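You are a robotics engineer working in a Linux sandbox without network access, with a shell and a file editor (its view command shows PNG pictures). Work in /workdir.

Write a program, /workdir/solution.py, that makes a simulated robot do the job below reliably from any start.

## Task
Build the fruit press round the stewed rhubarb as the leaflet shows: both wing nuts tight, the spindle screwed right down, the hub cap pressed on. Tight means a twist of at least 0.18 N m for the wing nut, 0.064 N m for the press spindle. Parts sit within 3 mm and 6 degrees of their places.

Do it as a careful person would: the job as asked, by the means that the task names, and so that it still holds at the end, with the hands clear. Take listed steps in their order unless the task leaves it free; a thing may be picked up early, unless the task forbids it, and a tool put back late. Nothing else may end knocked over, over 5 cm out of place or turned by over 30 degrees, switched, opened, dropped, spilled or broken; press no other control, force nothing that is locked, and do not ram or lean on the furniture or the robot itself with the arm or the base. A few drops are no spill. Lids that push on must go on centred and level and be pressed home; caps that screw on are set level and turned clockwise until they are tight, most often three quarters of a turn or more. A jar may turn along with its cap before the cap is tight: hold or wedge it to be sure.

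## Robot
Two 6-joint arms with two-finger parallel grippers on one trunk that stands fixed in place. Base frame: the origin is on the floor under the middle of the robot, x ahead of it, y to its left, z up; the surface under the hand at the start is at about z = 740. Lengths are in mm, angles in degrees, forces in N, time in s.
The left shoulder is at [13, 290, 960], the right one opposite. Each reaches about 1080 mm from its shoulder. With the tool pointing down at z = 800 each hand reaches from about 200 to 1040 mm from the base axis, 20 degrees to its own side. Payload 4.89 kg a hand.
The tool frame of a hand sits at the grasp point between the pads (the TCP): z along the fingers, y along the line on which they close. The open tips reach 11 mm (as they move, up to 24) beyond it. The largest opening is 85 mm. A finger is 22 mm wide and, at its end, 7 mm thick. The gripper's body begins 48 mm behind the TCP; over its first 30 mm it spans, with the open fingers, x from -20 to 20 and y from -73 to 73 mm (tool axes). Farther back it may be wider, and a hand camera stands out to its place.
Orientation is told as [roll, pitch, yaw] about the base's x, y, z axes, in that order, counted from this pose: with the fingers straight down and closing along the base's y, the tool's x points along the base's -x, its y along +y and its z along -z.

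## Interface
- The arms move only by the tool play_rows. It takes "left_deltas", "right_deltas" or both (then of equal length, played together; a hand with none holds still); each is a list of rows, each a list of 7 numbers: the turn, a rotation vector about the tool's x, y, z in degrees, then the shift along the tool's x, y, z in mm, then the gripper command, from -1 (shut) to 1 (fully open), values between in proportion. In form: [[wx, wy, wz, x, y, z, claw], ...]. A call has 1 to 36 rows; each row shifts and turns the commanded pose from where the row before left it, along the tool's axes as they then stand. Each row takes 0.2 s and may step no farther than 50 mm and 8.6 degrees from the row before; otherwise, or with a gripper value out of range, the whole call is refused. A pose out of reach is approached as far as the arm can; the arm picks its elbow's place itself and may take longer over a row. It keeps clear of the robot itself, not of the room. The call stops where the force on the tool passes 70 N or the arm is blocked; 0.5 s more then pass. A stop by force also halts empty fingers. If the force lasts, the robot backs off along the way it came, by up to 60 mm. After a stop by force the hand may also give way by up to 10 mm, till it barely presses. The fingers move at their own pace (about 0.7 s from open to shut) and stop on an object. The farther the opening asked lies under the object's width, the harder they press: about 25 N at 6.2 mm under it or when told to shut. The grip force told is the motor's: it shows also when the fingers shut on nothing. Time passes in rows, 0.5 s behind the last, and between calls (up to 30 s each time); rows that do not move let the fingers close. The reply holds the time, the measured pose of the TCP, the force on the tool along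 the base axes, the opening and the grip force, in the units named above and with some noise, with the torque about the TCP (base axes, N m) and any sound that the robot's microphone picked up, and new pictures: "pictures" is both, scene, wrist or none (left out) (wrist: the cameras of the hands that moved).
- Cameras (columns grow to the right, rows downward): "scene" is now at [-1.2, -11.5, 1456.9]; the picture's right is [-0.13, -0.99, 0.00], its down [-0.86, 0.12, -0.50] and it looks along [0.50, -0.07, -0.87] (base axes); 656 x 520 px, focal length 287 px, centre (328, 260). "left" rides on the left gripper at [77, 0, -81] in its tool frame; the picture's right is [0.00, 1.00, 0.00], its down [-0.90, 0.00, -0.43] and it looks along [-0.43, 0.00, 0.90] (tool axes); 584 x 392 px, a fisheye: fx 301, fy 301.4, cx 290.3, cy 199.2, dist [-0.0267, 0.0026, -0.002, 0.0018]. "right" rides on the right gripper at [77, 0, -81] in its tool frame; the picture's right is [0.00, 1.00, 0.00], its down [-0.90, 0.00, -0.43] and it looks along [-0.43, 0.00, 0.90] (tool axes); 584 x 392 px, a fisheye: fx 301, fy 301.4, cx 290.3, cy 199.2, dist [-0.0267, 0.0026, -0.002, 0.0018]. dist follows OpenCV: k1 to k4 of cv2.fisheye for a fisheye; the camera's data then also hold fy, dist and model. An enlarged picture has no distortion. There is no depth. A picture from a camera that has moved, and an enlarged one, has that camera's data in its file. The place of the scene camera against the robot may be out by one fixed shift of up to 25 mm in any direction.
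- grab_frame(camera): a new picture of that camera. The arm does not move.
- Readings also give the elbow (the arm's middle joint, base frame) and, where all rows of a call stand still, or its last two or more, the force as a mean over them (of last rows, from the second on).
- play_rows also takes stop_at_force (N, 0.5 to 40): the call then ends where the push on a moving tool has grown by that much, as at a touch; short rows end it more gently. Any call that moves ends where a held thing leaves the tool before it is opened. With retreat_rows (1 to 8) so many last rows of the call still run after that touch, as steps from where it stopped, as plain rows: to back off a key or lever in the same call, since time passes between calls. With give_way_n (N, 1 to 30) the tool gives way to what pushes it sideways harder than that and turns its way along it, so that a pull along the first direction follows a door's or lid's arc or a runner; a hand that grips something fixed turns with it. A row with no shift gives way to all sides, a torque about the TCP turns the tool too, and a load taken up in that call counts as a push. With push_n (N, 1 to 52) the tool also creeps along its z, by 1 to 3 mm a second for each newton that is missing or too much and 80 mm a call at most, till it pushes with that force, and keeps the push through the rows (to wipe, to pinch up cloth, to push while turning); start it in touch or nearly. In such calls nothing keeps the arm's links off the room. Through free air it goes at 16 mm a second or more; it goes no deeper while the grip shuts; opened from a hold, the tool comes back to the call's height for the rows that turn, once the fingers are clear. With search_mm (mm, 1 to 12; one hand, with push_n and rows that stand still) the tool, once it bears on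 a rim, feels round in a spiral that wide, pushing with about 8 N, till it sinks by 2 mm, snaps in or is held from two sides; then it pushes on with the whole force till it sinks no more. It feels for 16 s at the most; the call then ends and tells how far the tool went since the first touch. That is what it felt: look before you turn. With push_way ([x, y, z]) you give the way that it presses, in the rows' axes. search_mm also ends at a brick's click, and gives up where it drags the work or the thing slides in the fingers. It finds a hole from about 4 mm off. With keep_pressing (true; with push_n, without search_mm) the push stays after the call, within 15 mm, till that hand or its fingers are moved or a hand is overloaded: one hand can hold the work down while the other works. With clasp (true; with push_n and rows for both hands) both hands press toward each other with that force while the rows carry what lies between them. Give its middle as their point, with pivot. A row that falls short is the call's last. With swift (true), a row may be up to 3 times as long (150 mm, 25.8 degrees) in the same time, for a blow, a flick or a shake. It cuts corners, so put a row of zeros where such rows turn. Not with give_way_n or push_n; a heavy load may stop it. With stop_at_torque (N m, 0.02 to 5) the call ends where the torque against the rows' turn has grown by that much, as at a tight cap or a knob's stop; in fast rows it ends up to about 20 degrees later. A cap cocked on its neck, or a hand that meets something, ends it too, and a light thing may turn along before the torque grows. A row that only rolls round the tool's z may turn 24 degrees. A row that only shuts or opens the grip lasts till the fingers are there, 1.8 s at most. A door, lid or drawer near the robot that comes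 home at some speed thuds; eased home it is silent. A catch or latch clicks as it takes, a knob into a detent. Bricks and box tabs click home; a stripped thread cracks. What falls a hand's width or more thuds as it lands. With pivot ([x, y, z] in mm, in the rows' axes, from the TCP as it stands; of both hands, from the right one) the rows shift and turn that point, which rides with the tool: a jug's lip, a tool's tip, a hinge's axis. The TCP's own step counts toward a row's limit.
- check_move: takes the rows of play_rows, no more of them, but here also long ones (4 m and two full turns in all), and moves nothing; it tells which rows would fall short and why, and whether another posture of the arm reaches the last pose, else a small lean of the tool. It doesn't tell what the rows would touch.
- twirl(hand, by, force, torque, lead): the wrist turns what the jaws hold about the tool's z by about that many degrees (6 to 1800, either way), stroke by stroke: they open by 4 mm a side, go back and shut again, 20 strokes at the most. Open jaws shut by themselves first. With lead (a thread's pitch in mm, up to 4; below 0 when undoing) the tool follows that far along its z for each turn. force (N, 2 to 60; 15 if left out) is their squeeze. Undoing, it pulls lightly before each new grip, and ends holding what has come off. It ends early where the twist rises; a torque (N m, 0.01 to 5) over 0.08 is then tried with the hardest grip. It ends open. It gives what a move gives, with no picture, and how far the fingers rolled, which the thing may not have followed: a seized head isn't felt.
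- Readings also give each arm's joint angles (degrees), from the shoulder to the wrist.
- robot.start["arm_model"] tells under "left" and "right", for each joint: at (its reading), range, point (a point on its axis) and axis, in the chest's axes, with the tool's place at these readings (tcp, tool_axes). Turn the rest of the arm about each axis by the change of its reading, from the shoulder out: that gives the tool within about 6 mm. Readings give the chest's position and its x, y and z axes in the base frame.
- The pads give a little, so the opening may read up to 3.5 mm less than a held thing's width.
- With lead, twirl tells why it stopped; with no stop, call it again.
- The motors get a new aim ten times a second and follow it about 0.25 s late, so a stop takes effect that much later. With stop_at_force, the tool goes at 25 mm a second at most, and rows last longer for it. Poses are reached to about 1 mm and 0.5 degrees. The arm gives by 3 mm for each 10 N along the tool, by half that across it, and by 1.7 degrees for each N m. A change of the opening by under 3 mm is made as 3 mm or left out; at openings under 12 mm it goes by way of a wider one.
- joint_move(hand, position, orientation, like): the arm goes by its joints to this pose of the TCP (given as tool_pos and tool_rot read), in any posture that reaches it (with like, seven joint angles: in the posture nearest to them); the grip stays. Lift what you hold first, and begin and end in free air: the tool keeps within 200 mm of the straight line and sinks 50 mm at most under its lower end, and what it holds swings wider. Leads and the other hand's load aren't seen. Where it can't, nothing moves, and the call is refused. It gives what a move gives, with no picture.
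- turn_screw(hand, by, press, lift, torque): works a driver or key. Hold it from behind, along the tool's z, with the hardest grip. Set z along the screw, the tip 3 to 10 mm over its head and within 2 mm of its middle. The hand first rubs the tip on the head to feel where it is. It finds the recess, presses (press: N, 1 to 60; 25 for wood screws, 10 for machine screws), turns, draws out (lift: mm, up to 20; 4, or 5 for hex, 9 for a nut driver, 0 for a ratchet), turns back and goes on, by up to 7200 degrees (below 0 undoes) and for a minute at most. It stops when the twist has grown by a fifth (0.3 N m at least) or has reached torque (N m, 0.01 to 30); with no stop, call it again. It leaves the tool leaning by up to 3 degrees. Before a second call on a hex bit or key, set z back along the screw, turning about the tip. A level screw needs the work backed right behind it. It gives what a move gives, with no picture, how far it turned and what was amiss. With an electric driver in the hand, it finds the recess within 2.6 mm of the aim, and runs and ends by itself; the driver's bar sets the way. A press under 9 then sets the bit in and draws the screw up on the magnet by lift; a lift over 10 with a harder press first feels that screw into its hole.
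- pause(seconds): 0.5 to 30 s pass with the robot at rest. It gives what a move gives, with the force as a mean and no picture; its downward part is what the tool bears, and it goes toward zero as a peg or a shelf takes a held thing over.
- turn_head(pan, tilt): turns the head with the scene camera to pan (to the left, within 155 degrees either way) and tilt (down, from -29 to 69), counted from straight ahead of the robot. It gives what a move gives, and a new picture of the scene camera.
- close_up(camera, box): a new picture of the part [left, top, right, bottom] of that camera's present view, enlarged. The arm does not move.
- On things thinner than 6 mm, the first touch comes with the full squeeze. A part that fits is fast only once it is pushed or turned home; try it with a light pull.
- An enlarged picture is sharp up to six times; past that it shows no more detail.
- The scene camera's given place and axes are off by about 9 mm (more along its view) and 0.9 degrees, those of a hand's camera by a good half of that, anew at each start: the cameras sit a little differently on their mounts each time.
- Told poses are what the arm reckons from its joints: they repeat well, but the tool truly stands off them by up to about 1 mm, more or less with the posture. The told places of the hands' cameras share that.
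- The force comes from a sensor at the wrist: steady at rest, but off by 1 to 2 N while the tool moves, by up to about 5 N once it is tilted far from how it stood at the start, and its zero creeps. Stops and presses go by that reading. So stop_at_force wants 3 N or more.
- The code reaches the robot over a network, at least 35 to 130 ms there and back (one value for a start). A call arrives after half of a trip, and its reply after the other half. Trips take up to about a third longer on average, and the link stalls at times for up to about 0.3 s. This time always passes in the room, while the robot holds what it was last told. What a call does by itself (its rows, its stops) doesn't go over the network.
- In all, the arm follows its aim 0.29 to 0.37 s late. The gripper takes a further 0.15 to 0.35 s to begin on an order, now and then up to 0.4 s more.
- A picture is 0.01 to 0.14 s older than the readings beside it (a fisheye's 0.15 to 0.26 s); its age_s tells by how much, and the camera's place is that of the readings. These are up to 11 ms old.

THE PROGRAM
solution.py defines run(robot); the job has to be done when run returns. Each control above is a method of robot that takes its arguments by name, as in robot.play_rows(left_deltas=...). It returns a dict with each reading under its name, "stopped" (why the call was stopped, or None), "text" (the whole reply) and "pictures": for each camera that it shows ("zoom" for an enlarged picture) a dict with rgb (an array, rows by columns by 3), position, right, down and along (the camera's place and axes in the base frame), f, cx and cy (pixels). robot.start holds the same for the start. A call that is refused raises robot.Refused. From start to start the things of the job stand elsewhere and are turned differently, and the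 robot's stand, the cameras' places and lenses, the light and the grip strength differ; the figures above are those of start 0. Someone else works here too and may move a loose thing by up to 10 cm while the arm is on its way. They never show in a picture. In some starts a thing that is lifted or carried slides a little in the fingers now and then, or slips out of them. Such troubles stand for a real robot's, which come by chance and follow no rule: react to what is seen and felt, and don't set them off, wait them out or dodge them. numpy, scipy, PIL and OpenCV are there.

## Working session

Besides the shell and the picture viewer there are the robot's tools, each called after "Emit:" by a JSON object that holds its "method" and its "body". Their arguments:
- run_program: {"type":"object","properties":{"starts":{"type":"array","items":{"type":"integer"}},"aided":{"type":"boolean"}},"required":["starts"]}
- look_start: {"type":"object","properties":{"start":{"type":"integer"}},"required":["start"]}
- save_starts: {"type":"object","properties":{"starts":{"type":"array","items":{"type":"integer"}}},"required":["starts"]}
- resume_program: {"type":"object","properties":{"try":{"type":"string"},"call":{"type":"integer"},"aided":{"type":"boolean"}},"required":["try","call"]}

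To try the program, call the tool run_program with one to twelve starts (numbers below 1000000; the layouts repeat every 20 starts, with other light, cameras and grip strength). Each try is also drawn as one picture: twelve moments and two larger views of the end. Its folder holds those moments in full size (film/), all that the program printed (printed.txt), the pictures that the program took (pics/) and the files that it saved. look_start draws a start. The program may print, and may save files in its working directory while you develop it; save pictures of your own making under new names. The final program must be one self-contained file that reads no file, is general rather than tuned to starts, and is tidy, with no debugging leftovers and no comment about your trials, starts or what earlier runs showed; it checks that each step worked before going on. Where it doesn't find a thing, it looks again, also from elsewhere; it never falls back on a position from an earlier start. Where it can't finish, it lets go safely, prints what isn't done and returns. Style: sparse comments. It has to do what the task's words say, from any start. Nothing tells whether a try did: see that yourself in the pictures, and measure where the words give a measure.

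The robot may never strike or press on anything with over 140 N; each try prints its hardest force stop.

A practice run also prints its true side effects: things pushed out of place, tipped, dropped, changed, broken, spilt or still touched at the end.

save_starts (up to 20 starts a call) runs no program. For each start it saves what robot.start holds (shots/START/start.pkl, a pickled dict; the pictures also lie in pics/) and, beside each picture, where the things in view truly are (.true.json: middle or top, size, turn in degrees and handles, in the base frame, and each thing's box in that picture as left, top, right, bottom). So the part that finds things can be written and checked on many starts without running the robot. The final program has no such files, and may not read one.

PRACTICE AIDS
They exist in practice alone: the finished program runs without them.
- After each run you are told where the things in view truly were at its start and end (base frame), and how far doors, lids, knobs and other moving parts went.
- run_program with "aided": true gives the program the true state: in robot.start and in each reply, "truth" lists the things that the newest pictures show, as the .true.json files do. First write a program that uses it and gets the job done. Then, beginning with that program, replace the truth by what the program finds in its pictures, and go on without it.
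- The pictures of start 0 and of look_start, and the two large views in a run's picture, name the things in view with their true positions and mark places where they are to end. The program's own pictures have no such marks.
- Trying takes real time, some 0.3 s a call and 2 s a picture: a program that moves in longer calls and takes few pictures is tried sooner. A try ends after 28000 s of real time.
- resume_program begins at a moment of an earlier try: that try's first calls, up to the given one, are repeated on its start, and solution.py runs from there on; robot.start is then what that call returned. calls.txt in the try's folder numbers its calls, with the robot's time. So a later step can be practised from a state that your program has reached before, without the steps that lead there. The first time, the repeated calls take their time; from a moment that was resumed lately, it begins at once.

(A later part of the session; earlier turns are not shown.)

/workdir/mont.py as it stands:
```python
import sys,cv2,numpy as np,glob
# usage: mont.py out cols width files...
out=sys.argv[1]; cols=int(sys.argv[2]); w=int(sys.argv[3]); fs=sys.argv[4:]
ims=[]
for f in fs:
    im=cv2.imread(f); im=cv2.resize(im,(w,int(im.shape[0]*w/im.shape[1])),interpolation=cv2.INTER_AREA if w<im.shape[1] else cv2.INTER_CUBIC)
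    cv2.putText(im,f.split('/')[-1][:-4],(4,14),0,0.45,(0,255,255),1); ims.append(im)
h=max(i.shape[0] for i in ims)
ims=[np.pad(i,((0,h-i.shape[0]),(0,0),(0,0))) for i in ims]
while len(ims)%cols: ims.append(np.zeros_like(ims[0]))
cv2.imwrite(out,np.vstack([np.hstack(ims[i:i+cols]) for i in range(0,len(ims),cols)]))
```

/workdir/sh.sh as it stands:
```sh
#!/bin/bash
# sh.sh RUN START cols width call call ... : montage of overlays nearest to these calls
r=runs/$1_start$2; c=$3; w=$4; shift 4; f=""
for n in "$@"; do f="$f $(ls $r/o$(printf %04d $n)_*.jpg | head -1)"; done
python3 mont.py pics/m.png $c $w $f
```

Emit:
{"method": "run_program", "body": {"starts": [101,102,104,106,107,109,110,111,112,114,116,119]}}

```text
start 101: the program ran to its end; ended at 1859 s after 1170 calls; force stops 0; side effects: none; picture: runs/019_start101/film.png
truly, at the start (base frame, mm): juice pan middle [415.0, 165.0, 761.0], turned -90.0 degrees; press basket middle [580.0, 165.0, 786.0], turned -90.0 degrees; half-round board middle [388.0, 302.0, 764.0], turned 137.0 degrees; pressing block middle [409.0, -294.0, 759.0], turned -103.0 degrees; spacer collar middle [541.0, -423.0, 761.0], turned 47.0 degrees; thick washer middle [495.0, -230.0, 758.0], turned -90.0 degrees; half-round board middle [603.0, 314.0, 764.0], turned -177.0 degrees; pressing block middle [369.0, -453.0, 759.0], turned 172.0 degrees; spacer collar middle [455.0, -425.0, 761.0], turned -94.0 degrees; thick washer middle [495.0, -290.0, 758.0], turned -90.0 degrees; pressure pad middle [411.0, -366.0, 756.0], turned -88.0 degrees; cross beam middle [600.0, -60.0, 759.0], turned -90.0 degrees; hand wheel middle [585.0, -340.0, 759.0], turned -90.0 degrees; wing nut middle [507.0, -366.0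, 757.0], turned -44.0 degrees; wing nut middle [452.0, -485.0, 748.0], turned 21.0 degrees; press spindle middle [557.0, -263.0, 764.0], turned 94.0 degrees
truly, at the end (base frame, mm): juice pan middle [439.0, -60.0, 785.0], turned -29.0 degrees; press basket middle [440.0, -60.0, 814.0], turned -50.0 degrees; half-round board middle [464.0, -61.0, 837.0], turned -91.0 degrees; pressing block middle [440.0, -39.0, 863.0], turned -90.0 degrees; spacer collar middle [440.0, -160.0, 887.0], turned 75.0 degrees; thick washer middle [441.0, 40.0, 920.0], turned -61.0 degrees; half-round board middle [417.0, -60.0, 837.0], turned 90.0 degrees; pressing block middle [439.0, -80.0, 863.0], turned -90.0 degrees; spacer collar middle [441.0, 40.0, 887.0], turned -34.0 degrees; thick washer middle [439.0, -160.0, 920.0], turned -75.0 degrees; pressure pad middle [440.0, -59.0, 880.0], turned -28.0 degrees; cross beam middle [440.0, -60.0, 909.0], turned -90.0 degrees; hand wheel middle [440.0, -60.0, 964.0], turned -91.0 degrees; wing nut middle [441.0, 40.0, 933.0], turned -119.0 degrees; wing nut middle [440.0, -160.0, 933.0], turned -138.0 degrees; press spindle middle [440.0, -60.0, 936.0], turned 18.0 degrees

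start 102: the program ran to its end; ended at 1894 s after 1130 calls; force stops 0; side effects: none; picture: runs/019_start102/film.png
truly, at the start (base frame, mm): juice pan middle [300.0, 209.0, 761.0], turned -173.0 degrees; press basket middle [480.0, 215.0, 786.0], turned -90.0 degrees; half-round board middle [305.0, 348.0, 764.0], turned 0.0 degrees; pressing block middle [227.0, 9.0, 759.0], turned 3.0 degrees; spacer collar middle [224.0, -323.0, 761.0], turned -37.0 degrees; thick washer middle [395.0, -180.0, 758.0], turned -90.0 degrees; half-round board middle [529.0, 346.0, 764.0], turned -93.0 degrees; pressing block middle [326.0, -281.0, 759.0], turned 178.0 degrees; spacer collar middle [240.0, -373.0, 761.0], turned -123.0 degrees; thick washer middle [395.0, -240.0, 758.0], turned -90.0 degrees; pressure pad middle [367.0, -451.0, 747.0], turned 0.0 degrees; cross beam middle [500.0, -10.0, 759.0], turned -90.0 degrees; hand wheel middle [485.0, -290.0, 759.0], turned -90.0 degrees; wing nut middle [279.0, -248.0, 757.0], turned -12.0 degrees; wing nut middle [292.0, -431.0, 748.0], turned 78.0 degrees; press spindle middle [490.0, -190.0, 797.0], turned -90.0 degrees
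truly, at the end (base frame, mm): juice pan middle [340.0, -11.0, 785.0], turned 150.0 degrees; press basket middle [341.0, -10.0, 814.0], turned -30.0 degrees; half-round board middle [365.0, -13.0, 837.0], turned -90.0 degrees; pressing block middle [340.0, 9.0, 863.0], turned -90.0 degrees; thick washer middle [340.0, 90.0, 920.0], turned -59.0 degrees; half-round board middle [318.0, -12.0, 837.0], turned 90.0 degrees; pressing block middle [339.0, -30.0, 863.0], turned -90.0 degrees; thick washer middle [340.0, -110.0, 920.0], turned -75.0 degrees; pressure pad middle [339.0, -11.0, 880.0], turned 149.0 degrees; cross beam middle [340.0, -11.0, 909.0], turned -90.0 degrees; hand wheel middle [340.0, -10.0, 964.0], turned -30.0 degrees; wing nut middle [340.0, 90.0, 933.0], turned -9.0 degrees; wing nut middle [340.0, -110.0, 933.0], turned 48.0 degrees; press spindle middle [340.0, -11.0, 936.0], turned -44.0 degrees; hub cap middle [340.0, -11.0, 984.0], turned -14.0 degrees

start 104: the program ran to its end; ended at 1858 s after 1061 calls; force stops 0; side effects: none; picture: runs/019_start104/film.png
truly, at the start (base frame, mm): juice pan middle [365.0, 165.0, 761.0], turned -90.0 degrees; press basket middle [530.0, 165.0, 786.0], turned -90.0 degrees; half-round board middle [335.0, 302.0, 764.0], turned -83.0 degrees; pressing block middle [439.0, -492.0, 750.0], turned 96.0 degrees; spacer collar middle [293.0, -493.0, 750.0], turned 3.0 degrees; thick washer middle [445.0, -230.0, 758.0], turned -90.0 degrees; half-round board middle [521.0, 323.0, 764.0], turned -2.0 degrees; pressing block middle [352.0, -243.0, 759.0], turned -48.0 degrees; spacer collar middle [353.0, -420.0, 761.0], turned 118.0 degrees; thick washer middle [445.0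, -290.0, 758.0], turned -90.0 degrees; pressure pad middle [335.0, -357.0, 756.0], turned -90.0 degrees; cross beam middle [550.0, -60.0, 759.0], turned -90.0 degrees; hand wheel middle [535.0, -340.0, 759.0], turned -90.0 degrees; wing nut middle [474.0, -415.0, 757.0], turned 162.0 degrees; wing nut middle [516.0, -491.0, 748.0], turned -163.0 degrees; press spindle middle [534.0, -205.0, 764.0], turned -156.0 degrees
truly, at the end (base frame, mm): juice pan middle [391.0, -60.0, 785.0], turned -150.0 degrees; press basket middle [390.0, -61.0, 814.0], turned -70.0 degrees; half-round board middle [413.0, -59.0, 837.0], turned -90.0 degrees; pressing block middle [390.0, -80.0, 863.0], turned -109.0 degrees; spacer collar middle [390.0, -160.0, 887.0], turned -109.0 degrees; thick washer middle [391.0, 40.0, 920.0], turned -60.0 degrees; half-round board middle [367.0, -60.0, 837.0], turned 89.0 degrees; pressing block middle [390.0, -39.0, 863.0], turned -90.0 degrees; spacer collar middle [391.0, 41.0, 887.0], turned -167.0 degrees; thick washer middle [390.0, -159.0, 920.0], turned -75.0 degrees; pressure pad middle [390.0, -58.0, 880.0], turned -45.0 degrees; cross beam middle [390.0, -60.0, 909.0], turned -90.0 degrees; hand wheel middle [391.0, -59.0, 964.0], turned -30.0 degrees; wing nut middle [390.0, 40.0, 933.0], turned 54.0 degrees; wing nut middle [390.0, -160.0, 933.0], turned 40.0 degrees; press spindle middle [390.0, -60.0, 936.0], turned 2.0 degrees

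start 106: the program ran to its end; ended at 3978 s after 1774 calls; force stops 0; side effects: none; picture: runs/019_start106/film.png
truly, at the start (base frame, mm): juice pan middle [438.0, 267.0, 761.0], turned -168.0 degrees; press basket middle [630.0, 265.0, 786.0], turned -90.0 degrees; half-round board middle [455.0, 398.0, 764.0], turned 0.0 degrees; pressing block middle [396.0, -152.0, 759.0], turned -91.0 degrees; spacer collar middle [380.0, -316.0, 761.0], turned -29.0 degrees; thick washer middle [545.0, -130.0, 758.0], turned -90.0 degrees; half-round board middle [585.0, 398.0, 764.0], turned 0.0 degrees; pressing block middle [457.0, -225.0, 759.0], turned -144.0 degrees; spacer collar middle [637.0, -404.0, 752.0], turned 168.0 degrees; thick washer middle [545.0, -190.0, 758.0], turned -90.0 degrees; pressure pad middle [413.0, -401.0, 747.0], turned 126.0 degrees; cross beam middle [650.0, 40.0, 759.0], turned -90.0 degrees; hand wheel middle [635.0, -240.0, 759.0], turned -90.0 degrees; wing nut middle [543.0, -277.0, 757.0], turned 2.0 degrees; wing nut middle [533.0, -397.0, 748.0], turned -114.0 degrees; press spindle middle [677.0, -150.0, 764.0], turned -32.0 degrees
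truly, at the end (base frame, mm): juice pan middle [490.0, 40.0, 785.0], turned -89.0 degrees; press basket middle [490.0, 40.0, 814.0], turned -70.0 degrees; half-round board middle [514.0, 40.0, 837.0], turned -90.0 degrees; pressing block middle [490.0, 61.0, 863.0], turned -90.0 degrees; spacer collar middle [490.0, 140.0, 887.0], turned 15.0 degrees; thick washer middle [545.0, -130.0, 758.0], turned -90.0 degrees; half-round board middle [467.0, 40.0, 837.0], turned 90.0 degrees; pressing block middle [490.0, 20.0, 863.0], turned -90.0 degrees; spacer collar middle [583.0, -461.0, 752.0], turned 169.0 degrees; thick washer middle [545.0, -190.0, 758.0], turned -90.0 degrees; pressure pad middle [490.0, 41.0, 880.0], turned 171.0 degrees; cross beam middle [650.0, 40.0, 759.0], turned -90.0 degrees; hand wheel middle [635.0, -240.0, 759.0], turned -90.0 degrees; wing nut middle [543.0, -277.0, 757.0], turned 2.0 degrees; wing nut middle [533.0, -397.0, 748.0], turned -114.0 degrees; press spindle middle [639.0, -140.0, 797.0], turned -49.0 degrees
Stopped: the spacer collar has moved
Not fitted: spacer collar, cross beam, washer, washer, wing nut, wing nut, spindle, hand wheel, hub cap

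start 107: the program ran to its end; ended at 1091 s after 650 calls; force stops 0; side effects: none; picture: runs/019_start107/film.png
truly, at the start (base frame, mm): juice pan middle [303.0, 216.0, 761.0], turned -172.0 degrees; press basket middle [480.0, 215.0, 786.0], turned -90.0 degrees; half-round board middle [382.0, 362.0, 764.0], turned -142.0 degrees; pressing block middle [319.0, -232.0, 759.0], turned 109.0 degrees; spacer collar middle [201.0, -138.0, 750.0], turned -90.0 degrees; thick washer middle [395.0, -180.0, 758.0], turned -90.0 degrees; half-round board middle [493.0, 334.0, 764.0], turned 118.0 degrees; pressing block middle [271.0, -419.0, 759.0], turned -90.0 degrees; spacer collar middle [357.0, -347.0, 761.0], turned 92.0 degrees; thick washer middle [395.0, -240.0, 758.0], turned -90.0 degrees; pressure pad middle [226.0, -256.0, 756.0], turned -155.0 degrees; cross beam middle [504.0, 17.0, 759.0], turned -111.0 degrees; hand wheel middle [514.0, -311.0, 759.0], turned -161.0 degrees; wing nut middle [409.0, -323.0, 757.0], turned -42.0 degrees; wing nut middle [341.0, -444.0, 748.0], turned -90.0 degrees; press spindle middle [482.0, -233.0, 764.0], turned -17.0 degrees
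truly, at the end (base frame, mm): juice pan middle [340.0, -10.0, 785.0], turned 150.0 degrees; press basket middle [341.0, -11.0, 814.0], turned -29.0 degrees; half-round board middle [363.0, -10.0, 837.0], turned -91.0 degrees; pressing block middle [340.0, 11.0, 863.0], turned 90.0 degrees; spacer collar middle [339.0, 90.0, 887.0], turned 24.0 degrees; thick washer middle [340.0, 90.0, 920.0], turned -60.0 degrees; half-round board middle [316.0, -10.0, 837.0], turned 90.0 degrees; pressing block middle [339.0, -30.0, 863.0], turned 90.0 degrees; spacer collar middle [340.0, -109.0, 887.0], turned 137.0 degrees; thick washer middle [340.0, -110.0, 920.0], turned -75.0 degrees; pressure pad middle [341.0, -10.0, 880.0], turned -80.0 degrees; cross beam middle [340.0, -10.0, 909.0], turned -90.0 degrees; hand wheel middle [514.0, -311.0, 759.0], turned -161.0 degrees; wing nut middle [340.0, 90.0, 933.0], turned -101.0 degrees; wing nut middle [425.0, -368.0, 757.0], turned -150.0 degrees; press spindle middle [483.0, -231.0, 764.0], turned 74.0 degrees
skipped wing nut the left arm has no way out
Stopped: the left arm has no way out
Stopped: the left arm has no way out
Not fitted: spindle, hand wheel, hub cap

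start 109: the program ran to its end; ended at 93 s after 55 calls; force stops 0; side effects: press base is still touched; picture: runs/019_start109/film.png
truly, at the start (base frame, mm): juice pan middle [315.0, 115.0, 761.0], turned -90.0 degrees; press basket middle [480.0, 115.0, 786.0], turned -90.0 degrees; half-round board middle [305.0, 249.0, 764.0], turned 0.0 degrees; pressing block middle [244.0, -276.0, 759.0], turned -59.0 degrees; spacer collar middle [227.0, -483.0, 761.0], turned 172.0 degrees; thick washer middle [395.0, -280.0, 758.0], turned -90.0 degrees; half-round board middle [538.0, 222.0, 764.0], turned -171.0 degrees; pressing block middle [307.0, -390.0, 759.0], turned 12.0 degrees; spacer collar middle [417.0, -461.0, 761.0], turned 167.0 degrees; thick washer middle [395.0, -340.0, 758.0], turned -90.0 degrees; pressure pad middle [338.0, -550.0, 747.0], turned -71.0 degrees; cross beam middle [500.0, -110.0, 759.0], turned -90.0 degrees; hand wheel middle [485.0, -390.0, 759.0], turned -90.0 degrees; wing nut middle [370.0, -405.0, 760.0], turned -90.0 degrees; wing nut middle [461.0, -547.0, 748.0], turned 85.0 degrees; press spindle middle [490.0, -290.0, 797.0], turned -90.0 degrees
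truly, at the end (base frame, mm): juice pan middle [315.0, 115.0, 761.0], turned -90.0 degrees; press basket middle [480.0, 115.0, 786.0], turned -90.0 degrees; half-round board middle [305.0, 249.0, 764.0], turned 0.0 degrees; pressing block middle [244.0, -276.0, 759.0], turned -59.0 degrees; spacer collar middle [227.0, -483.0, 761.0], turned 172.0 degrees; thick washer middle [395.0, -280.0, 758.0], turned -90.0 degrees; half-round board middle [538.0, 222.0, 764.0], turned -171.0 degrees; pressing block middle [307.0, -390.0, 759.0], turned 12.0 degrees; spacer collar middle [417.0, -461.0, 761.0], turned 167.0 degrees; thick washer middle [395.0, -340.0, 758.0], turned -90.0 degrees; pressure pad middle [338.0, -550.0, 747.0], turned -71.0 degrees; cross beam middle [500.0, -110.0, 759.0], turned -90.0 degrees; hand wheel middle [485.0, -390.0, 759.0], turned -90.0 degrees; wing nut middle [370.0, -405.0, 760.0], turned -90.0 degrees; wing nut middle [461.0, -547.0, 748.0], turned 85.0 degrees; press spindle middle [490.0, -290.0, 797.0], turned -90.0 degrees
Stopped: there is no place to look from
Stopped: the right arm has no way out
Not fitted: juice pan, basket, half-round board, half-round board, pressing block, pressing block, pressure pad, spacer collar, spacer collar, cross beam, washer, washer, wing nut, wing nut, spindle, hand wheel, hub cap

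start 110: the program ran to its end; ended at 1771 s after 1036 calls; force stops 0; side effects: none; picture: runs/019_start110/film.png
truly, at the start (base frame, mm): juice pan middle [365.0, 215.0, 761.0], turned -90.0 degrees; press basket middle [530.0, 215.0, 786.0], turned -90.0 degrees; half-round board middle [344.0, 346.0, 764.0], turned -24.0 degrees; pressing block middle [346.0, -314.0, 759.0], turned 102.0 degrees; spacer collar middle [365.0, -445.0, 750.0], turned 2.0 degrees; thick washer middle [445.0, -180.0, 758.0], turned -90.0 degrees; half-round board middle [556.0, 359.0, 764.0], turned 20.0 degrees; pressing block middle [309.0, -396.0, 759.0], turned 167.0 degrees; spacer collar middle [320.0, -224.0, 761.0], turned -55.0 degrees; thick washer middle [445.0, -240.0, 758.0], turned -90.0 degrees; pressure pad middle [549.0, -393.0, 756.0], turned -47.0 degrees; cross beam middle [550.0, -10.0, 759.0], turned -90.0 degrees; hand wheel middle [535.0, -290.0, 759.0], turned -90.0 degrees; wing nut middle [445.0, -297.0, 757.0], turned -157.0 degrees; wing nut middle [417.0, -425.0, 748.0], turned 155.0 degrees; press spindle middle [492.0, -179.0, 764.0], turned 67.0 degrees
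truly, at the end (base frame, mm): juice pan middle [390.0, -10.0, 785.0], turned -29.0 degrees; press basket middle [390.0, -9.0, 814.0], turned -50.0 degrees; half-round board middle [414.0, -11.0, 837.0], turned -90.0 degrees; pressing block middle [390.0, 11.0, 863.0], turned 89.0 degrees; thick washer middle [391.0, 91.0, 920.0], turned -60.0 degrees; half-round board middle [368.0, -11.0, 837.0], turned 90.0 degrees; pressing block middle [389.0, -29.0, 863.0], turned -90.0 degrees; spacer collar middle [390.0, 90.0, 887.0], turned -25.0 degrees; thick washer middle [390.0, -109.0, 920.0], turned -75.0 degrees; pressure pad middle [390.0, -10.0, 880.0], turned -2.0 degrees; cross beam middle [390.0, -10.0, 909.0], turned -90.0 degrees; hand wheel middle [391.0, -10.0, 964.0], turned -29.0 degrees; wing nut middle [390.0, 90.0, 933.0], turned 61.0 degrees; wing nut middle [390.0, -110.0, 933.0], turned 51.0 degrees; press spindle middle [390.0, -10.0, 936.0], turned -102.0 degrees; hub cap middle [390.0, -10.0, 984.0], turned -84.0 degrees

start 111: the program ran to its end; ended at 1986 s after 1172 calls; force stops 0; side effects: none; picture: runs/019_start111/film.png
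truly, at the start (base frame, mm): juice pan middle [315.0, 215.0, 761.0], turned -90.0 degrees; press basket middle [480.0, 215.0, 786.0], turned -90.0 degrees; half-round board middle [286.0, 367.0, 764.0], turned -81.0 degrees; pressing block middle [222.0, -176.0, 759.0], turned 74.0 degrees; spacer collar middle [234.0, -386.0, 761.0], turned -122.0 degrees; thick washer middle [395.0, -180.0, 758.0], turned -90.0 degrees; half-round board middle [435.0, 349.0, 764.0], turned 0.0 degrees; pressing block middle [221.0, -444.0, 750.0], turned -85.0 degrees; spacer collar middle [328.0, -409.0, 761.0], turned -115.0 degrees; thick washer middle [395.0, -240.0, 758.0], turned -90.0 degrees; pressure pad middle [396.0, -432.0, 753.0], turned -25.0 degrees; cross beam middle [500.0, -10.0, 759.0], turned -90.0 degrees; hand wheel middle [485.0, -290.0, 759.0], turned -90.0 degrees; wing nut middle [393.0, -301.0, 757.0], turned 83.0 degrees; wing nut middle [289.0, -414.0, 757.0], turned -74.0 degrees; press spindle middle [450.0, -205.0, 764.0], turned 115.0 degrees
truly, at the end (base frame, mm): juice pan middle [341.0, -9.0, 785.0], turned -149.0 degrees; press basket middle [341.0, -9.0, 814.0], turned -27.0 degrees; half-round board middle [317.0, -10.0, 837.0], turned 90.0 degrees; pressing block middle [340.0, 10.0, 863.0], turned 90.0 degrees; thick washer middle [340.0, 91.0, 920.0], turned -61.0 degrees; half-round board middle [363.0, -9.0, 837.0], turned -90.0 degrees; pressing block middle [341.0, -30.0, 863.0], turned 166.0 degrees; spacer collar middle [340.0, -109.0, 887.0], turned 19.0 degrees; thick washer middle [340.0, -110.0, 920.0], turned -75.0 degrees; pressure pad middle [340.0, -10.0, 880.0], turned 50.0 degrees; cross beam middle [340.0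, -9.0, 909.0], turned -90.0 degrees; hand wheel middle [340.0, -10.0, 964.0], turned -90.0 degrees; wing nut middle [340.0, 90.0, 933.0], turned -11.0 degrees; wing nut middle [340.0, -110.0, 933.0], turned -132.0 degrees; press spindle middle [340.0, -9.0, 936.0], turned 38.0 degrees; hub cap middle [340.0, -9.0, 984.0], turned 59.0 degrees

start 112: the program ran to its end; ended at 1880 s after 1102 calls; force stops 0; side effects: none; picture: runs/019_start112/film.png
truly, at the start (base frame, mm): juice pan middle [315.0, 115.0, 761.0], turned -90.0 degrees; press basket middle [472.0, 129.0, 786.0], turned -12.0 degrees; half-round board middle [313.0, 257.0, 764.0], turned -171.0 degrees; pressing block middle [370.0, -554.0, 755.0], turned -36.0 degrees; spacer collar middle [298.0, -463.0, 761.0], turned -118.0 degrees; thick washer middle [395.0, -280.0, 758.0], turned -90.0 degrees; half-round board middle [454.0, 261.0, 764.0], turned 35.0 degrees; pressing block middle [241.0, -546.0, 750.0], turned 83.0 degrees; spacer collar middle [519.0, -548.0, 752.0], turned -94.0 degrees; thick washer middle [395.0, -340.0, 758.0], turned -90.0 degrees; pressure pad middle [285.0, -407.0, 756.0], turned -90.0 degrees; cross beam middle [500.0, -110.0, 759.0], turned -90.0 degrees; hand wheel middle [485.0, -390.0, 759.0], turned -90.0 degrees; wing nut middle [375.0, -398.0, 757.0], turned 56.0 degrees; wing nut middle [356.0, -474.0, 757.0], turned -13.0 degrees; press spindle middle [490.0, -290.0, 797.0], turned -90.0 degrees
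truly, at the end (base frame, mm): juice pan middle [341.0, -111.0, 785.0], turned -150.0 degrees; press basket middle [341.0, -110.0, 814.0], turned 10.0 degrees; half-round board middle [363.0, -109.0, 837.0], turned -90.0 degrees; pressing block middle [339.0, -90.0, 863.0], turned 90.0 degrees; spacer collar middle [341.0, -9.0, 887.0], turned 46.0 degrees; thick washer middle [341.0, -9.0, 920.0], turned -45.0 degrees; half-round board middle [316.0, -109.0, 837.0], turned 90.0 degrees; pressing block middle [339.0, -129.0, 863.0], turned -90.0 degrees; spacer collar middle [340.0, -209.0, 887.0], turned -48.0 degrees; thick washer middle [341.0, -209.0, 920.0], turned -69.0 degrees; pressure pad middle [340.0, -108.0, 880.0], turned -105.0 degrees; cross beam middle [340.0, -110.0, 909.0], turned -90.0 degrees; hand wheel middle [341.0, -110.0, 964.0], turned -30.0 degrees; wing nut middle [340.0, -9.0, 933.0], turned 64.0 degrees; wing nut middle [340.0, -209.0, 933.0], turned -152.0 degrees; press spindle middle [340.0, -110.0, 936.0], turned -56.0 degrees
solution.py:1440: RuntimeWarning: invalid value encountered in arccos
  return option[0] + np.degrees(np.arccos(min(1, abs(along) if thing.kind.reversible else -along))) ** 2 / 24

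start 114: the program ran to its end; ended at 1951 s after 1198 calls; force stops 0; side effects: none; picture: runs/019_start114/film.png
truly, at the start (base frame, mm): juice pan middle [365.0, 115.0, 761.0], turned -90.0 degrees; press basket middle [544.0, 125.0, 786.0], turned 20.0 degrees; half-round board middle [355.0, 249.0, 764.0], turned 0.0 degrees; pressing block middle [284.0, -276.0, 759.0], turned 104.0 degrees; spacer collar middle [299.0, -498.0, 761.0], turned 136.0 degrees; thick washer middle [445.0, -280.0, 758.0], turned -90.0 degrees; half-round board middle [485.0, 249.0, 764.0], turned 0.0 degrees; pressing block middle [386.0, -472.0, 759.0], turned 103.0 degrees; spacer collar middle [278.0, -413.0, 761.0], turned 154.0 degrees; thick washer middle [445.0, -340.0, 758.0], turned -90.0 degrees; pressure pad middle [335.0, -407.0, 756.0], turned -90.0 degrees; cross beam middle [550.0, -110.0, 759.0], turned -90.0 degrees; hand wheel middle [535.0, -390.0, 759.0], turned -90.0 degrees; wing nut middle [442.0, -414.0, 757.0], turned 59.0 degrees; wing nut middle [381.0, -533.0, 749.0], turned 18.0 degrees; press spindle middle [495.0, -307.0, 764.0], turned 161.0 degrees
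truly, at the end (base frame, mm): juice pan middle [389.0, -110.0, 785.0], turned -149.0 degrees; press basket middle [390.0, -111.0, 814.0], turned 50.0 degrees; half-round board middle [414.0, -111.0, 837.0], turned -90.0 degrees; pressing block middle [390.0, -90.0, 863.0], turned 90.0 degrees; spacer collar middle [390.0, -210.0, 887.0], turned -165.0 degrees; thick washer middle [390.0, -11.0, 920.0], turned -60.0 degrees; half-round board middle [367.0, -111.0, 837.0], turned 90.0 degrees; pressing block middle [390.0, -131.0, 863.0], turned 89.0 degrees; spacer collar middle [390.0, -10.0, 887.0], turned -86.0 degrees; thick washer middle [390.0, -210.0, 920.0], turned -75.0 degrees; pressure pad middle [391.0, -109.0, 880.0], turned -75.0 degrees; cross beam middle [390.0, -109.0, 909.0], turned -90.0 degrees; hand wheel middle [391.0, -110.0, 964.0], turned -28.0 degrees; wing nut middle [390.0, -10.0, 933.0], turned 78.0 degrees; wing nut middle [390.0, -210.0, 933.0], turned -147.0 degrees; press spindle middle [390.0, -109.0, 936.0], turned 117.0 degrees

start 116: the program ran to its end; ended at 1742 s after 1024 calls; force stops 0; side effects: none; picture: runs/019_start116/film.png
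truly, at the start (base frame, mm): juice pan middle [315.0, 165.0, 761.0], turned -90.0 degrees; press basket middle [480.0, 165.0, 786.0], turned -90.0 degrees; half-round board middle [294.0, 298.0, 764.0], turned -9.0 degrees; pressing block middle [224.0, -71.0, 759.0], turned 175.0 degrees; spacer collar middle [489.0, -490.0, 750.0], turned -3.0 degrees; thick washer middle [395.0, -230.0, 758.0], turned -90.0 degrees; half-round board middle [495.0, 288.0, 764.0], turned 75.0 degrees; pressing block middle [295.0, -290.0, 759.0], turned -90.0 degrees; spacer collar middle [326.0, -366.0, 761.0], turned 72.0 degrees; thick washer middle [395.0, -290.0, 758.0], turned -90.0 degrees; pressure pad middle [236.0, -454.0, 756.0], turned 37.0 degrees; cross beam middle [500.0, -60.0, 759.0], turned -90.0 degrees; hand wheel middle [485.0, -340.0, 759.0], turned -90.0 degrees; wing nut middle [401.0, -393.0, 757.0], turned 18.0 degrees; wing nut middle [369.0, -492.0, 748.0], turned -173.0 degrees; press spindle middle [452.0, -249.0, 764.0], turned 100.0 degrees
truly, at the end (base frame, mm): juice pan middle [341.0, -60.0, 785.0], turned -150.0 degrees; press basket middle [341.0, -60.0, 814.0], turned -30.0 degrees; half-round board middle [363.0, -59.0, 837.0], turned -90.0 degrees; pressing block middle [340.0, -39.0, 863.0], turned 90.0 degrees; spacer collar middle [340.0, -160.0, 887.0], turned 56.0 degrees; thick washer middle [340.0, 40.0, 920.0], turned -60.0 degrees; half-round board middle [317.0, -59.0, 837.0], turned 90.0 degrees; pressing block middle [340.0, -79.0, 863.0], turned -90.0 degrees; spacer collar middle [341.0, 40.0, 887.0], turned -125.0 degrees; thick washer middle [340.0, -160.0, 920.0], turned -75.0 degrees; pressure pad middle [340.0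, -60.0, 880.0], turned 157.0 degrees; cross beam middle [340.0, -60.0, 909.0], turned -90.0 degrees; hand wheel middle [340.0, -60.0, 964.0], turned -27.0 degrees; wing nut middle [340.0, 40.0, 933.0], turned 58.0 degrees; wing nut middle [340.0, -160.0, 933.0], turned 38.0 degrees; press spindle middle [340.0, -60.0, 936.0], turned 126.0 degrees

start 119: the program ran to its end; ended at 2099 s after 1214 calls; force stops 0; side effects: none; picture: runs/019_start119/film.png
truly, at the start (base frame, mm): juice pan middle [365.0, 165.0, 761.0], turned -90.0 degrees; press basket middle [530.0, 165.0, 786.0], turned -90.0 degrees; half-round board middle [355.0, 298.0, 764.0], turned 0.0 degrees; pressing block middle [339.0, -272.0, 759.0], turned -178.0 degrees; spacer collar middle [371.0, -457.0, 761.0], turned 59.0 degrees; thick washer middle [445.0, -230.0, 758.0], turned -90.0 degrees; half-round board middle [556.0, 279.0, 764.0], turned 145.0 degrees; pressing block middle [297.0, -489.0, 750.0], turned 75.0 degrees; spacer collar middle [495.0, -425.0, 761.0], turned 3.0 degrees; thick washer middle [445.0, -290.0, 758.0], turned -90.0 degrees; pressure pad middle [289.0, -390.0, 756.0], turned -179.0 degrees; cross beam middle [550.0, -60.0, 759.0], turned -90.0 degrees; hand wheel middle [523.0, -338.0, 759.0], turned 165.0 degrees; wing nut middle [431.0, -382.0, 757.0], turned -153.0 degrees; wing nut middle [452.0, -485.0, 748.0], turned 32.0 degrees; press spindle middle [566.0, -212.0, 764.0], turned 68.0 degrees
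truly, at the end (base frame, mm): juice pan middle [390.0, -61.0, 785.0], turned -30.0 degrees; press basket middle [390.0, -60.0, 814.0], turned -51.0 degrees; half-round board middle [414.0, -61.0, 837.0], turned -90.0 degrees; pressing block middle [389.0, -41.0, 863.0], turned -91.0 degrees; spacer collar middle [390.0, -161.0, 887.0], turned 119.0 degrees; thick washer middle [390.0, 39.0, 920.0], turned -60.0 degrees; half-round board middle [367.0, -62.0, 837.0], turned 90.0 degrees; pressing block middle [391.0, -81.0, 863.0], turned -90.0 degrees; spacer collar middle [390.0, 40.0, 887.0], turned 62.0 degrees; thick washer middle [390.0, -160.0, 920.0], turned -75.0 degrees; pressure pad middle [390.0, -60.0, 880.0], turned -74.0 degrees; cross beam middle [389.0, -60.0, 909.0], turned -90.0 degrees; hand wheel middle [390.0, -61.0, 964.0], turned -150.0 degrees; wing nut middle [390.0, 40.0, 933.0], turned -120.0 degrees; wing nut middle [390.0, -160.0, 933.0], turned 38.0 degrees; press spindle middle [389.0, -60.0, 936.0], turned 22.0 degrees
```

```bash
cd /workdir
tail -12 runs/019_start109/log.txt | cut -c1-260; echo; tail -32 runs/019_start107/log.txt | cut -c1-220
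```

```text
   75.3   42      . r 23 {} [333.7, -129.8, 970.8] [-0.1, 5.9, 75.2] F [-0.3, 0.0, -0.3] T [0.0, -0.01, 0.0] gap 85.1 0.1  
   76.5   43      . r 3 {} [334.2, -127.9, 973.8] [-0.1, 5.4, 74.6] F [-0.5, 0.2, -0.2] T [-0.03, -0.06, 0.0] gap 85.1 0.1  
   79.6   46      . r 11 {} [324.2, -14.9, 986.4] [0.1, -9.6, 29.8] F [-0.5, -0.4, -0.3] T [0.06, -0.09, -0.01] gap 85.1 0.0  
   83.0   49      . r 13 {} [322.3, -195.7, 985.8] [0.4, -9.7, -30.3] F [0.0, -0.2, 0.1] T [0.03, 0.03, 0.01] gap 85.1 0.0  
   88.4   52      . r 21 {} [341.3, -109.6, 922.8] [-0.2, -0.3, 89.9] F [-0.5, -0.4, 0.0] T [0.06, -0.06, -0.02] gap 30.1 0.0  
   90.2   53      . r 6 {} [340.9, -109.2, 842.9] [-0.2, -0.2, 89.8] F [-0.6, -0.2, 0.0] T [0.03, -0.1, -0.01] gap 30.1 0.0  
   91.9   54      . r 5 {} [341.0, -110.5, 812.7] [0.1, 0.6, 89.8] F [-0.2, 2.2, 0.2] T [-0.26, -0.05, -0.01] gap 30.1 0.1  
   93.5   55      . r 10 {'stop_at_force': 3.5} [341.0, -110.0, 806.0] [0.1, 0.3, 89.8] F [-0.1, 2.2, -1.6] T [-0.09, -0.05, 0.07] gap 30.1 0.1 STOP stopped in row 5 (right hand): the force on the tool changed by as much as was asked; the commanded pose now li
   93.5   55 calibrated right [ 340.8 -110.3  749.4] tilt 0.0 yaw -90.1 mount [ 0.2 -5.1 -1.8] [ 0.  -0.  -0.2] ['0.93', '0.96', '0.96', '0.83', '0.86']
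   93.5   55 SURVEY
   93.5   55 TROUBLE in survey : there is no place to look from
   93.5   55 END done 0 wall 128 cpu 6

 1091.2  650 TROUBLE in inspect : the left arm has no way out
 1091.2  650 - recover left
 1091.2  650 TROUBLE in inspect : the left arm has no way out
 1091.2  650 - recover left
 1091.2  650 TROUBLE in inspect : the left arm has no way out
 1091.2  650 - recover left
 1091.2  650 TROUBLE in inspect : the left arm has no way out
 1091.2  650 - recover left
 1091.2  650 TROUBLE in inspect : the left arm has no way out
 1091.2  650 - recover left
 1091.2  650 TROUBLE in inspect : the left arm has no way out
 1091.2  650 - recover left
 1091.2  650 TROUBLE in inspect : the left arm has no way out
 1091.2  650 - recover left
 1091.2  650 TROUBLE in inspect : the left arm has no way out
 1091.2  650 - recover left
 1091.2  650 TROUBLE in inspect : the left arm has no way out
 1091.2  650 - recover left
 1091.2  650 TROUBLE in inspect : the left arm has no way out
 1091.2  650 - recover left
 1091.2  650 TROUBLE in inspect : the left arm has no way out
 1091.2  650 - recover left
 1091.2  650 TROUBLE in inspect : the left arm has no way out
 1091.2  650 - recover left
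 1091.2  650 TROUBLE in inspect : the left arm has no way out
 1091.2  650 - recover left
 1091.2  650 TROUBLE in inspect : the left arm has no way out
 1091.2  650 - recover left
 1091.2  650 TROUBLE in inspect : the left arm has no way out
 1091.2  650 - recover left
 1091.2  650 TROUBLE in fit_part : the left arm has no way out
 1091.2  650 END done 14 wall 2561 cpu 321
```

```bash
cd /workdir && grep -v "      \. " runs/019_start106/log.txt | awk '/STEP 8/{f=1} f' | grep -v "found [^s]" | grep -v "found spindle" | head -60 | cut -c1-190
```

```text
  548.5  330 === STEP 8 spacer collar wall 1190 cpu 93
  558.1  336 inspect spacer collar 0.39 [ 638.1 -404.5  740. ] tilt 0.8 yaw 0.0 moved 0.7 1.3 miss 374.8 -135.3 0.7 roll 1
  558.1  336 SURVEY
  584.6  356   found spacer collar [ 694.6 -134.8  752.1] tilt 1 yaw -0
  630.5  364 inspect spacer collar 0.45 [ 690.  -118.8  746.2] tilt 91.9 yaw -0.9 moved 18.0 92.7 miss 211.2 -141.6 91.8 roll 0
  630.5  364 SURVEY
  660.6  384   found spacer collar [ 324.  -197.8  750.3] tilt 91 yaw -7
  704.0  392 inspect spacer collar 0.55 [ 281.9 -163.7  748.4] tilt 95.9 yaw 90.8 moved 48.9 97.8 miss 222.6 -139.8 95.9 roll -0
  704.0  392 - pick right
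  704.0  392 plan right pinch [ 0.  0. 12.] facing 0 lean -12 depth 3 aside 0 spacer collar [ 289.5 -163.6  767.9] tilt 168.0 yaw -179.2
  711.0  396 last look 0.15 [ 281.9 -163.7  748.4] tilt 95.9 yaw 90.8 moved 0.0 0.0
  711.0  396 TROUBLE in pick : the spacer collar has moved
  711.0  396 - recover right
  720.8  402 inspect spacer collar 0.39 [ 262.9 -146.8  754.9] tilt 91.9 yaw 90.1 moved 26.3 4.1 miss 232.8 -132.4 91.9 roll -0
  720.8  402 SURVEY
  747.6  422   found spacer collar [325.3 352.5 749.7] tilt 91 yaw 32
  789.4  429 inspect spacer collar 0.38 [308.9 355.7 751.7] tilt 92.9 yaw 91.2 moved 12.3 59.1 miss 449.4 -135.5 92.9 roll -0
  789.4  429 SURVEY
  819.8  449   found spacer collar [ 534.2 -380.3  751.9] tilt 80 yaw -2
  857.5  456 inspect spacer collar 0.42 [ 535.3 -370.   744.8] tilt 84.7 yaw 0.3 moved 5.4 5.0 miss 325.1 -141.3 84.7 roll -0
  857.5  456 SURVEY
  884.5  476   found spacer collar [ 698.6 -127.9  751. ] tilt 90 yaw 148
  929.3  484 inspect spacer collar 0.49 [ 691.6 -143.1  758. ] tilt 90.1 yaw -2.6 moved 8.7 150.5 miss 221.7 -129.4 90.0 roll 0
  938.6  490 inspect spindle 0.83 [ 652.3 -190.9  764. ] tilt 89.8 yaw 148.1 moved 1.3 1.2 miss 206.7 -123.4 89.9 roll 0
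  938.6  490 - pick right
  938.6  490 plan right pinch [ 0.  0. 80.] facing 12 lean 0 depth 6 aside 4 spindle [ 696.8 -119.6  782.8] tilt 180.0 yaw 58.1
  947.9  494 last look 0.71 [ 652.8 -191.2  764.1] tilt 89.9 yaw 148.8 moved 0.6 0.8
  955.2  499 hold 0.62 shift [-0.   0.1 -0. ] turn [-0.   0.3 -0.3] gap 9.8
  955.2  499 - put right
  963.8  503 hold 0.67 shift [-0.1 -0.1 -0.2] turn [-0.  -0.2 -0.1] gap 9.8
  963.8  503 - lower right
  987.1  516 inspect spacer collar 0.49 [ 657.9 -135.7  765.3] tilt 89.6 yaw 3.3 moved 35.2 5.9 miss 189.3 -122.0 89.6 roll 0
  987.1  516 - pick right
  987.1  516 - nudge right
  987.1  516 - recover right
 1006.4  524 inspect spacer collar 0.61 [ 711.7 -139.8  747.5] tilt 90.0 yaw 0.0 moved 56.7 3.3 miss 239.2 -139.9 90.0 roll 0
 1006.4  524 - pick right
 1006.4  524 plan right pinch [ 0.  0. 12.] facing 12 lean 24 depth 7 aside 4 spacer collar [ 419.1 -337.5  777.5] tilt 156.0 yaw -180.0
 1006.4  524 plan right pinch [ 0.  0. 12.] facing 0 lean 0 depth 4 aside 4 spacer collar [ 715.7 -151.8  767.7] tilt 180.0 yaw 0.0
 1014.2  528 last look 0.21 [ 711.7 -139.8  747.5] tilt 90.0 yaw 0.0 moved 0.0 0.0
 1014.2  528 TROUBLE in pick : the spacer collar has moved
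 1014.2  528 - recover right
 1020.5  534 inspect spacer collar 0.21 [ 711.8 -139.7  747.4] tilt 89.9 yaw -0.0 moved 0.3 0.1 miss 239.3 -140.0 89.9 roll 0
 1020.5  534 SURVEY
 1052.1  555   found spacer collar [ 323.6 -221.9  750.1] tilt 91 yaw -0
 1095.4  563 inspect spacer collar 0.38 [ 316.4 -205.1  740.2] tilt 88.2 yaw 0.4 moved 13.2 2.5 miss 234.8 -146.4 88.2 roll -0
 1095.4  563 SURVEY
 1120.5  583   found spacer collar [326.4 382.4 751.1] tilt 92 yaw 27
 1162.5  590 inspect spacer collar 0.42 [320.1 391.2 745.4] tilt 91.7 yaw 4.5 moved 6.5 22.8 miss 471.0 -141.5 91.8 roll -0
 1162.5  590 SURVEY
 1193.0  610   found spacer collar [325.8 -53.4 752.5] tilt 91 yaw -178
 1231.4  617 inspect spacer collar 0.44 [273.5 -61.1 752.1] tilt 89.8 yaw 156.4 moved 53.0 25.9 miss 212.8 -134.8 89.8 roll 0
 1231.4  617 SURVEY
 1259.6  638   found spacer collar [321.4 293.  752.1] tilt 1 yaw 0
 1297.5  644 inspect spacer collar 0.45 [282.  272.5 755.8] tilt 93.8 yaw 89.8 moved 47.3 121.7 miss 386.4 -131.6 93.8 roll 0
 1297.5  644 SURVEY
 1326.9  664   found spacer collar [325.4 228.4 753.1] tilt 89 yaw 1
 1326.9  664 - recover right
 1369.0  672 inspect spacer collar 0.41 [281.6 205.2 765.9] tilt 95.3 yaw 92.7 moved 57.6 92.1 miss 331.0 -121.8 95.3 roll -0
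 1369.0  672 SURVEY
```

```bash
cd /workdir && ./sh.sh 019 106 4 300 335 336 333 391 392 483 484 515 516 523 524 2>&1 | tail -2; grep -n "inspect spacer" runs/019_start1*/log.txt | grep -v start106 | awk '{print $7}' | sort | tr '\n' ' '; echo; grep -v "      \. " runs/019_start107/log.txt | awk '/STEP 13/{f=1} f' | head -24 | cut -c1-190; grep -B1 -A6 "^ *10[78].* . l" runs/019_start107/log.txt | grep "\. l" | tail -8 | cut -c1-150
```

```text
ls: cannot access 'runs/019_start106/o0515_*.jpg': No such file or directory
ls: cannot access 'runs/019_start106/o0523_*.jpg': No such file or directory
0.13 0.89 0.89 0.93 0.93 0.93 0.93 0.94 0.96 0.97 0.97 0.97 0.97 0.97 0.97 0.97 0.97 0.97 0.98 0.98 0.98 0.98 0.98 0.99 0.99 0.99 0.99 0.99 0.99 0.99 0.99 0.99 0.99 1.00 1.00 1.00 1.00 1.00 1.00 1.00 1.00 
 1023.9  619 === STEP 13 wing nut wall 2243 cpu 143
 1042.2  626 inspect wing nut 0.98 [ 351.8 -443.8  748.5] tilt 90.2 yaw -90.5 moved 0.5 0.9 miss 333.9 -191.9 90.3 roll 0
 1042.2  626 - pick right
 1042.2  626 plan left pinch [ 0.  0. 17.] facing 1 lean 0 depth 6 aside 0 wing nut [ 418.2 -370.7  773.4] tilt 180.0 yaw -150.5
 1042.2  626 plan left pinch [0. 0. 9.] facing 1 lean 0 depth 6 aside 0 wing nut [ 342.8 -443.8  766.6] tilt 180.0 yaw 89.5
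 1052.5  628 plan left pinch [ 0.  0. 17.] facing 1 lean 0 depth 6 aside 0 wing nut [ 428.9 -364.6  773.4] tilt 180.0 yaw 29.5
 1052.5  628 plan left pinch [0. 0. 9.] facing 0 lean 0 depth 6 aside 0 wing nut [ 342.8 -443.8  766.6] tilt 180.0 yaw -90.5
 1052.5  628 plan left pinch [ 0.  0. 17.] facing 1 lean 0 depth 6 aside 0 wing nut [ 418.2 -370.7  773.4] tilt 180.0 yaw -150.5
 1052.5  628 plan left pinch [0. 0. 9.] facing 1 lean -12 depth 5 aside -2 wing nut [ 342.8 -441.7  767.6] tilt 168.0 yaw 89.5
 1068.9  634 last look 0.97 [ 351.2 -444.4  748.3] tilt 90.2 yaw -89.9 moved 0.8 0.6
 1078.7  642 hold 0.92 shift [-0.1 -0.4 -1.2] turn [-0.2 14.2  0.4] gap 18.2
 1078.7  642 - put left
 1078.7  642 plan left pinch [ 0.  0. 17.] facing 1 lean 0 depth 6 aside 0 wing nut [ 420.4 -362.3  773.4] tilt 180.0 yaw 120.1
 1084.7  646 hold 0.94 shift [-0.1 -0.2 -0. ] turn [0.2 0.2 0.4] gap 17.5
 1084.7  646 - lower left
 1091.2  650 TROUBLE in inspect : the left arm has no way out
 1091.2  650 - recover left
 1091.2  650 TROUBLE in inspect : the left arm has no way out
 1091.2  650 - recover left
 1091.2  650 TROUBLE in inspect : the left arm has no way out
 1091.2  650 - recover left
 1091.2  650 TROUBLE in inspect : the left arm has no way out
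 1091.2  650 - recover left
 1091.2  650 TROUBLE in inspect : the left arm has no way out
 1077.4  640      . l 5 {} [342.0, -441.8, 787.7] [0.4, -11.9, -89.8] F [-0.4, 0.5, -1.0] T [-0.06, -0.04, 0.02] gap 18.2 39.4  ['left hand out of rea
 1078.7  641      . l 3 {} [341.9, -442.8, 792.9] [-0.1, -11.9, -89.7] F [-0.3, 0.3, -0.8] T [-0.03, -0.01, 0.01] gap 18.2 39.2  
 1083.0  644      . l 13 {} [430.8, -366.1, 812.3] [0.0, -26.5, -149.5] F [-1.4, 0.7, -0.2] T [-0.04, -0.15, 0.1] gap 17.5 39.0  
 1084.7  645      . l 5 {} [431.1, -366.4, 792.0] [0.0, -26.5, -149.5] F [-0.9, 0.9, -0.7] T [-0.07, -0.06, 0.1] gap 17.5 39.0  
 1086.3  647      . l 3 {} [430.9, -366.3, 790.8] [0.3, -26.1, -149.1] F [-1.6, 1.1, -0.6] T [-0.1, -0.14, 0.14] gap 17.5 38.4  
 1088.2  648      . l 6 {'stop_at_force': 4} [430.9, -366.5, 775.8] [0.3, -26.1, -149.1] F [-1.2, 0.9, 0.5] T [-0.09, -0.1, 0.13] gap 17.5 38.2 STOP s
 1089.5  649      . l 1 {} [430.9, -366.5, 775.8] [0.3, -26.1, -149.1] F [-1.4, 0.9, 0.4] T [-0.03, -0.16, 0.12] gap 26.7 0.0  
 1091.2  650      . l 5 {} [444.0, -358.1, 807.1] [0.3, -26.1, -149.1] F [-1.0, 0.8, -0.5] T [-0.07, -0.06, 0.08] gap 26.7 0.1  
```

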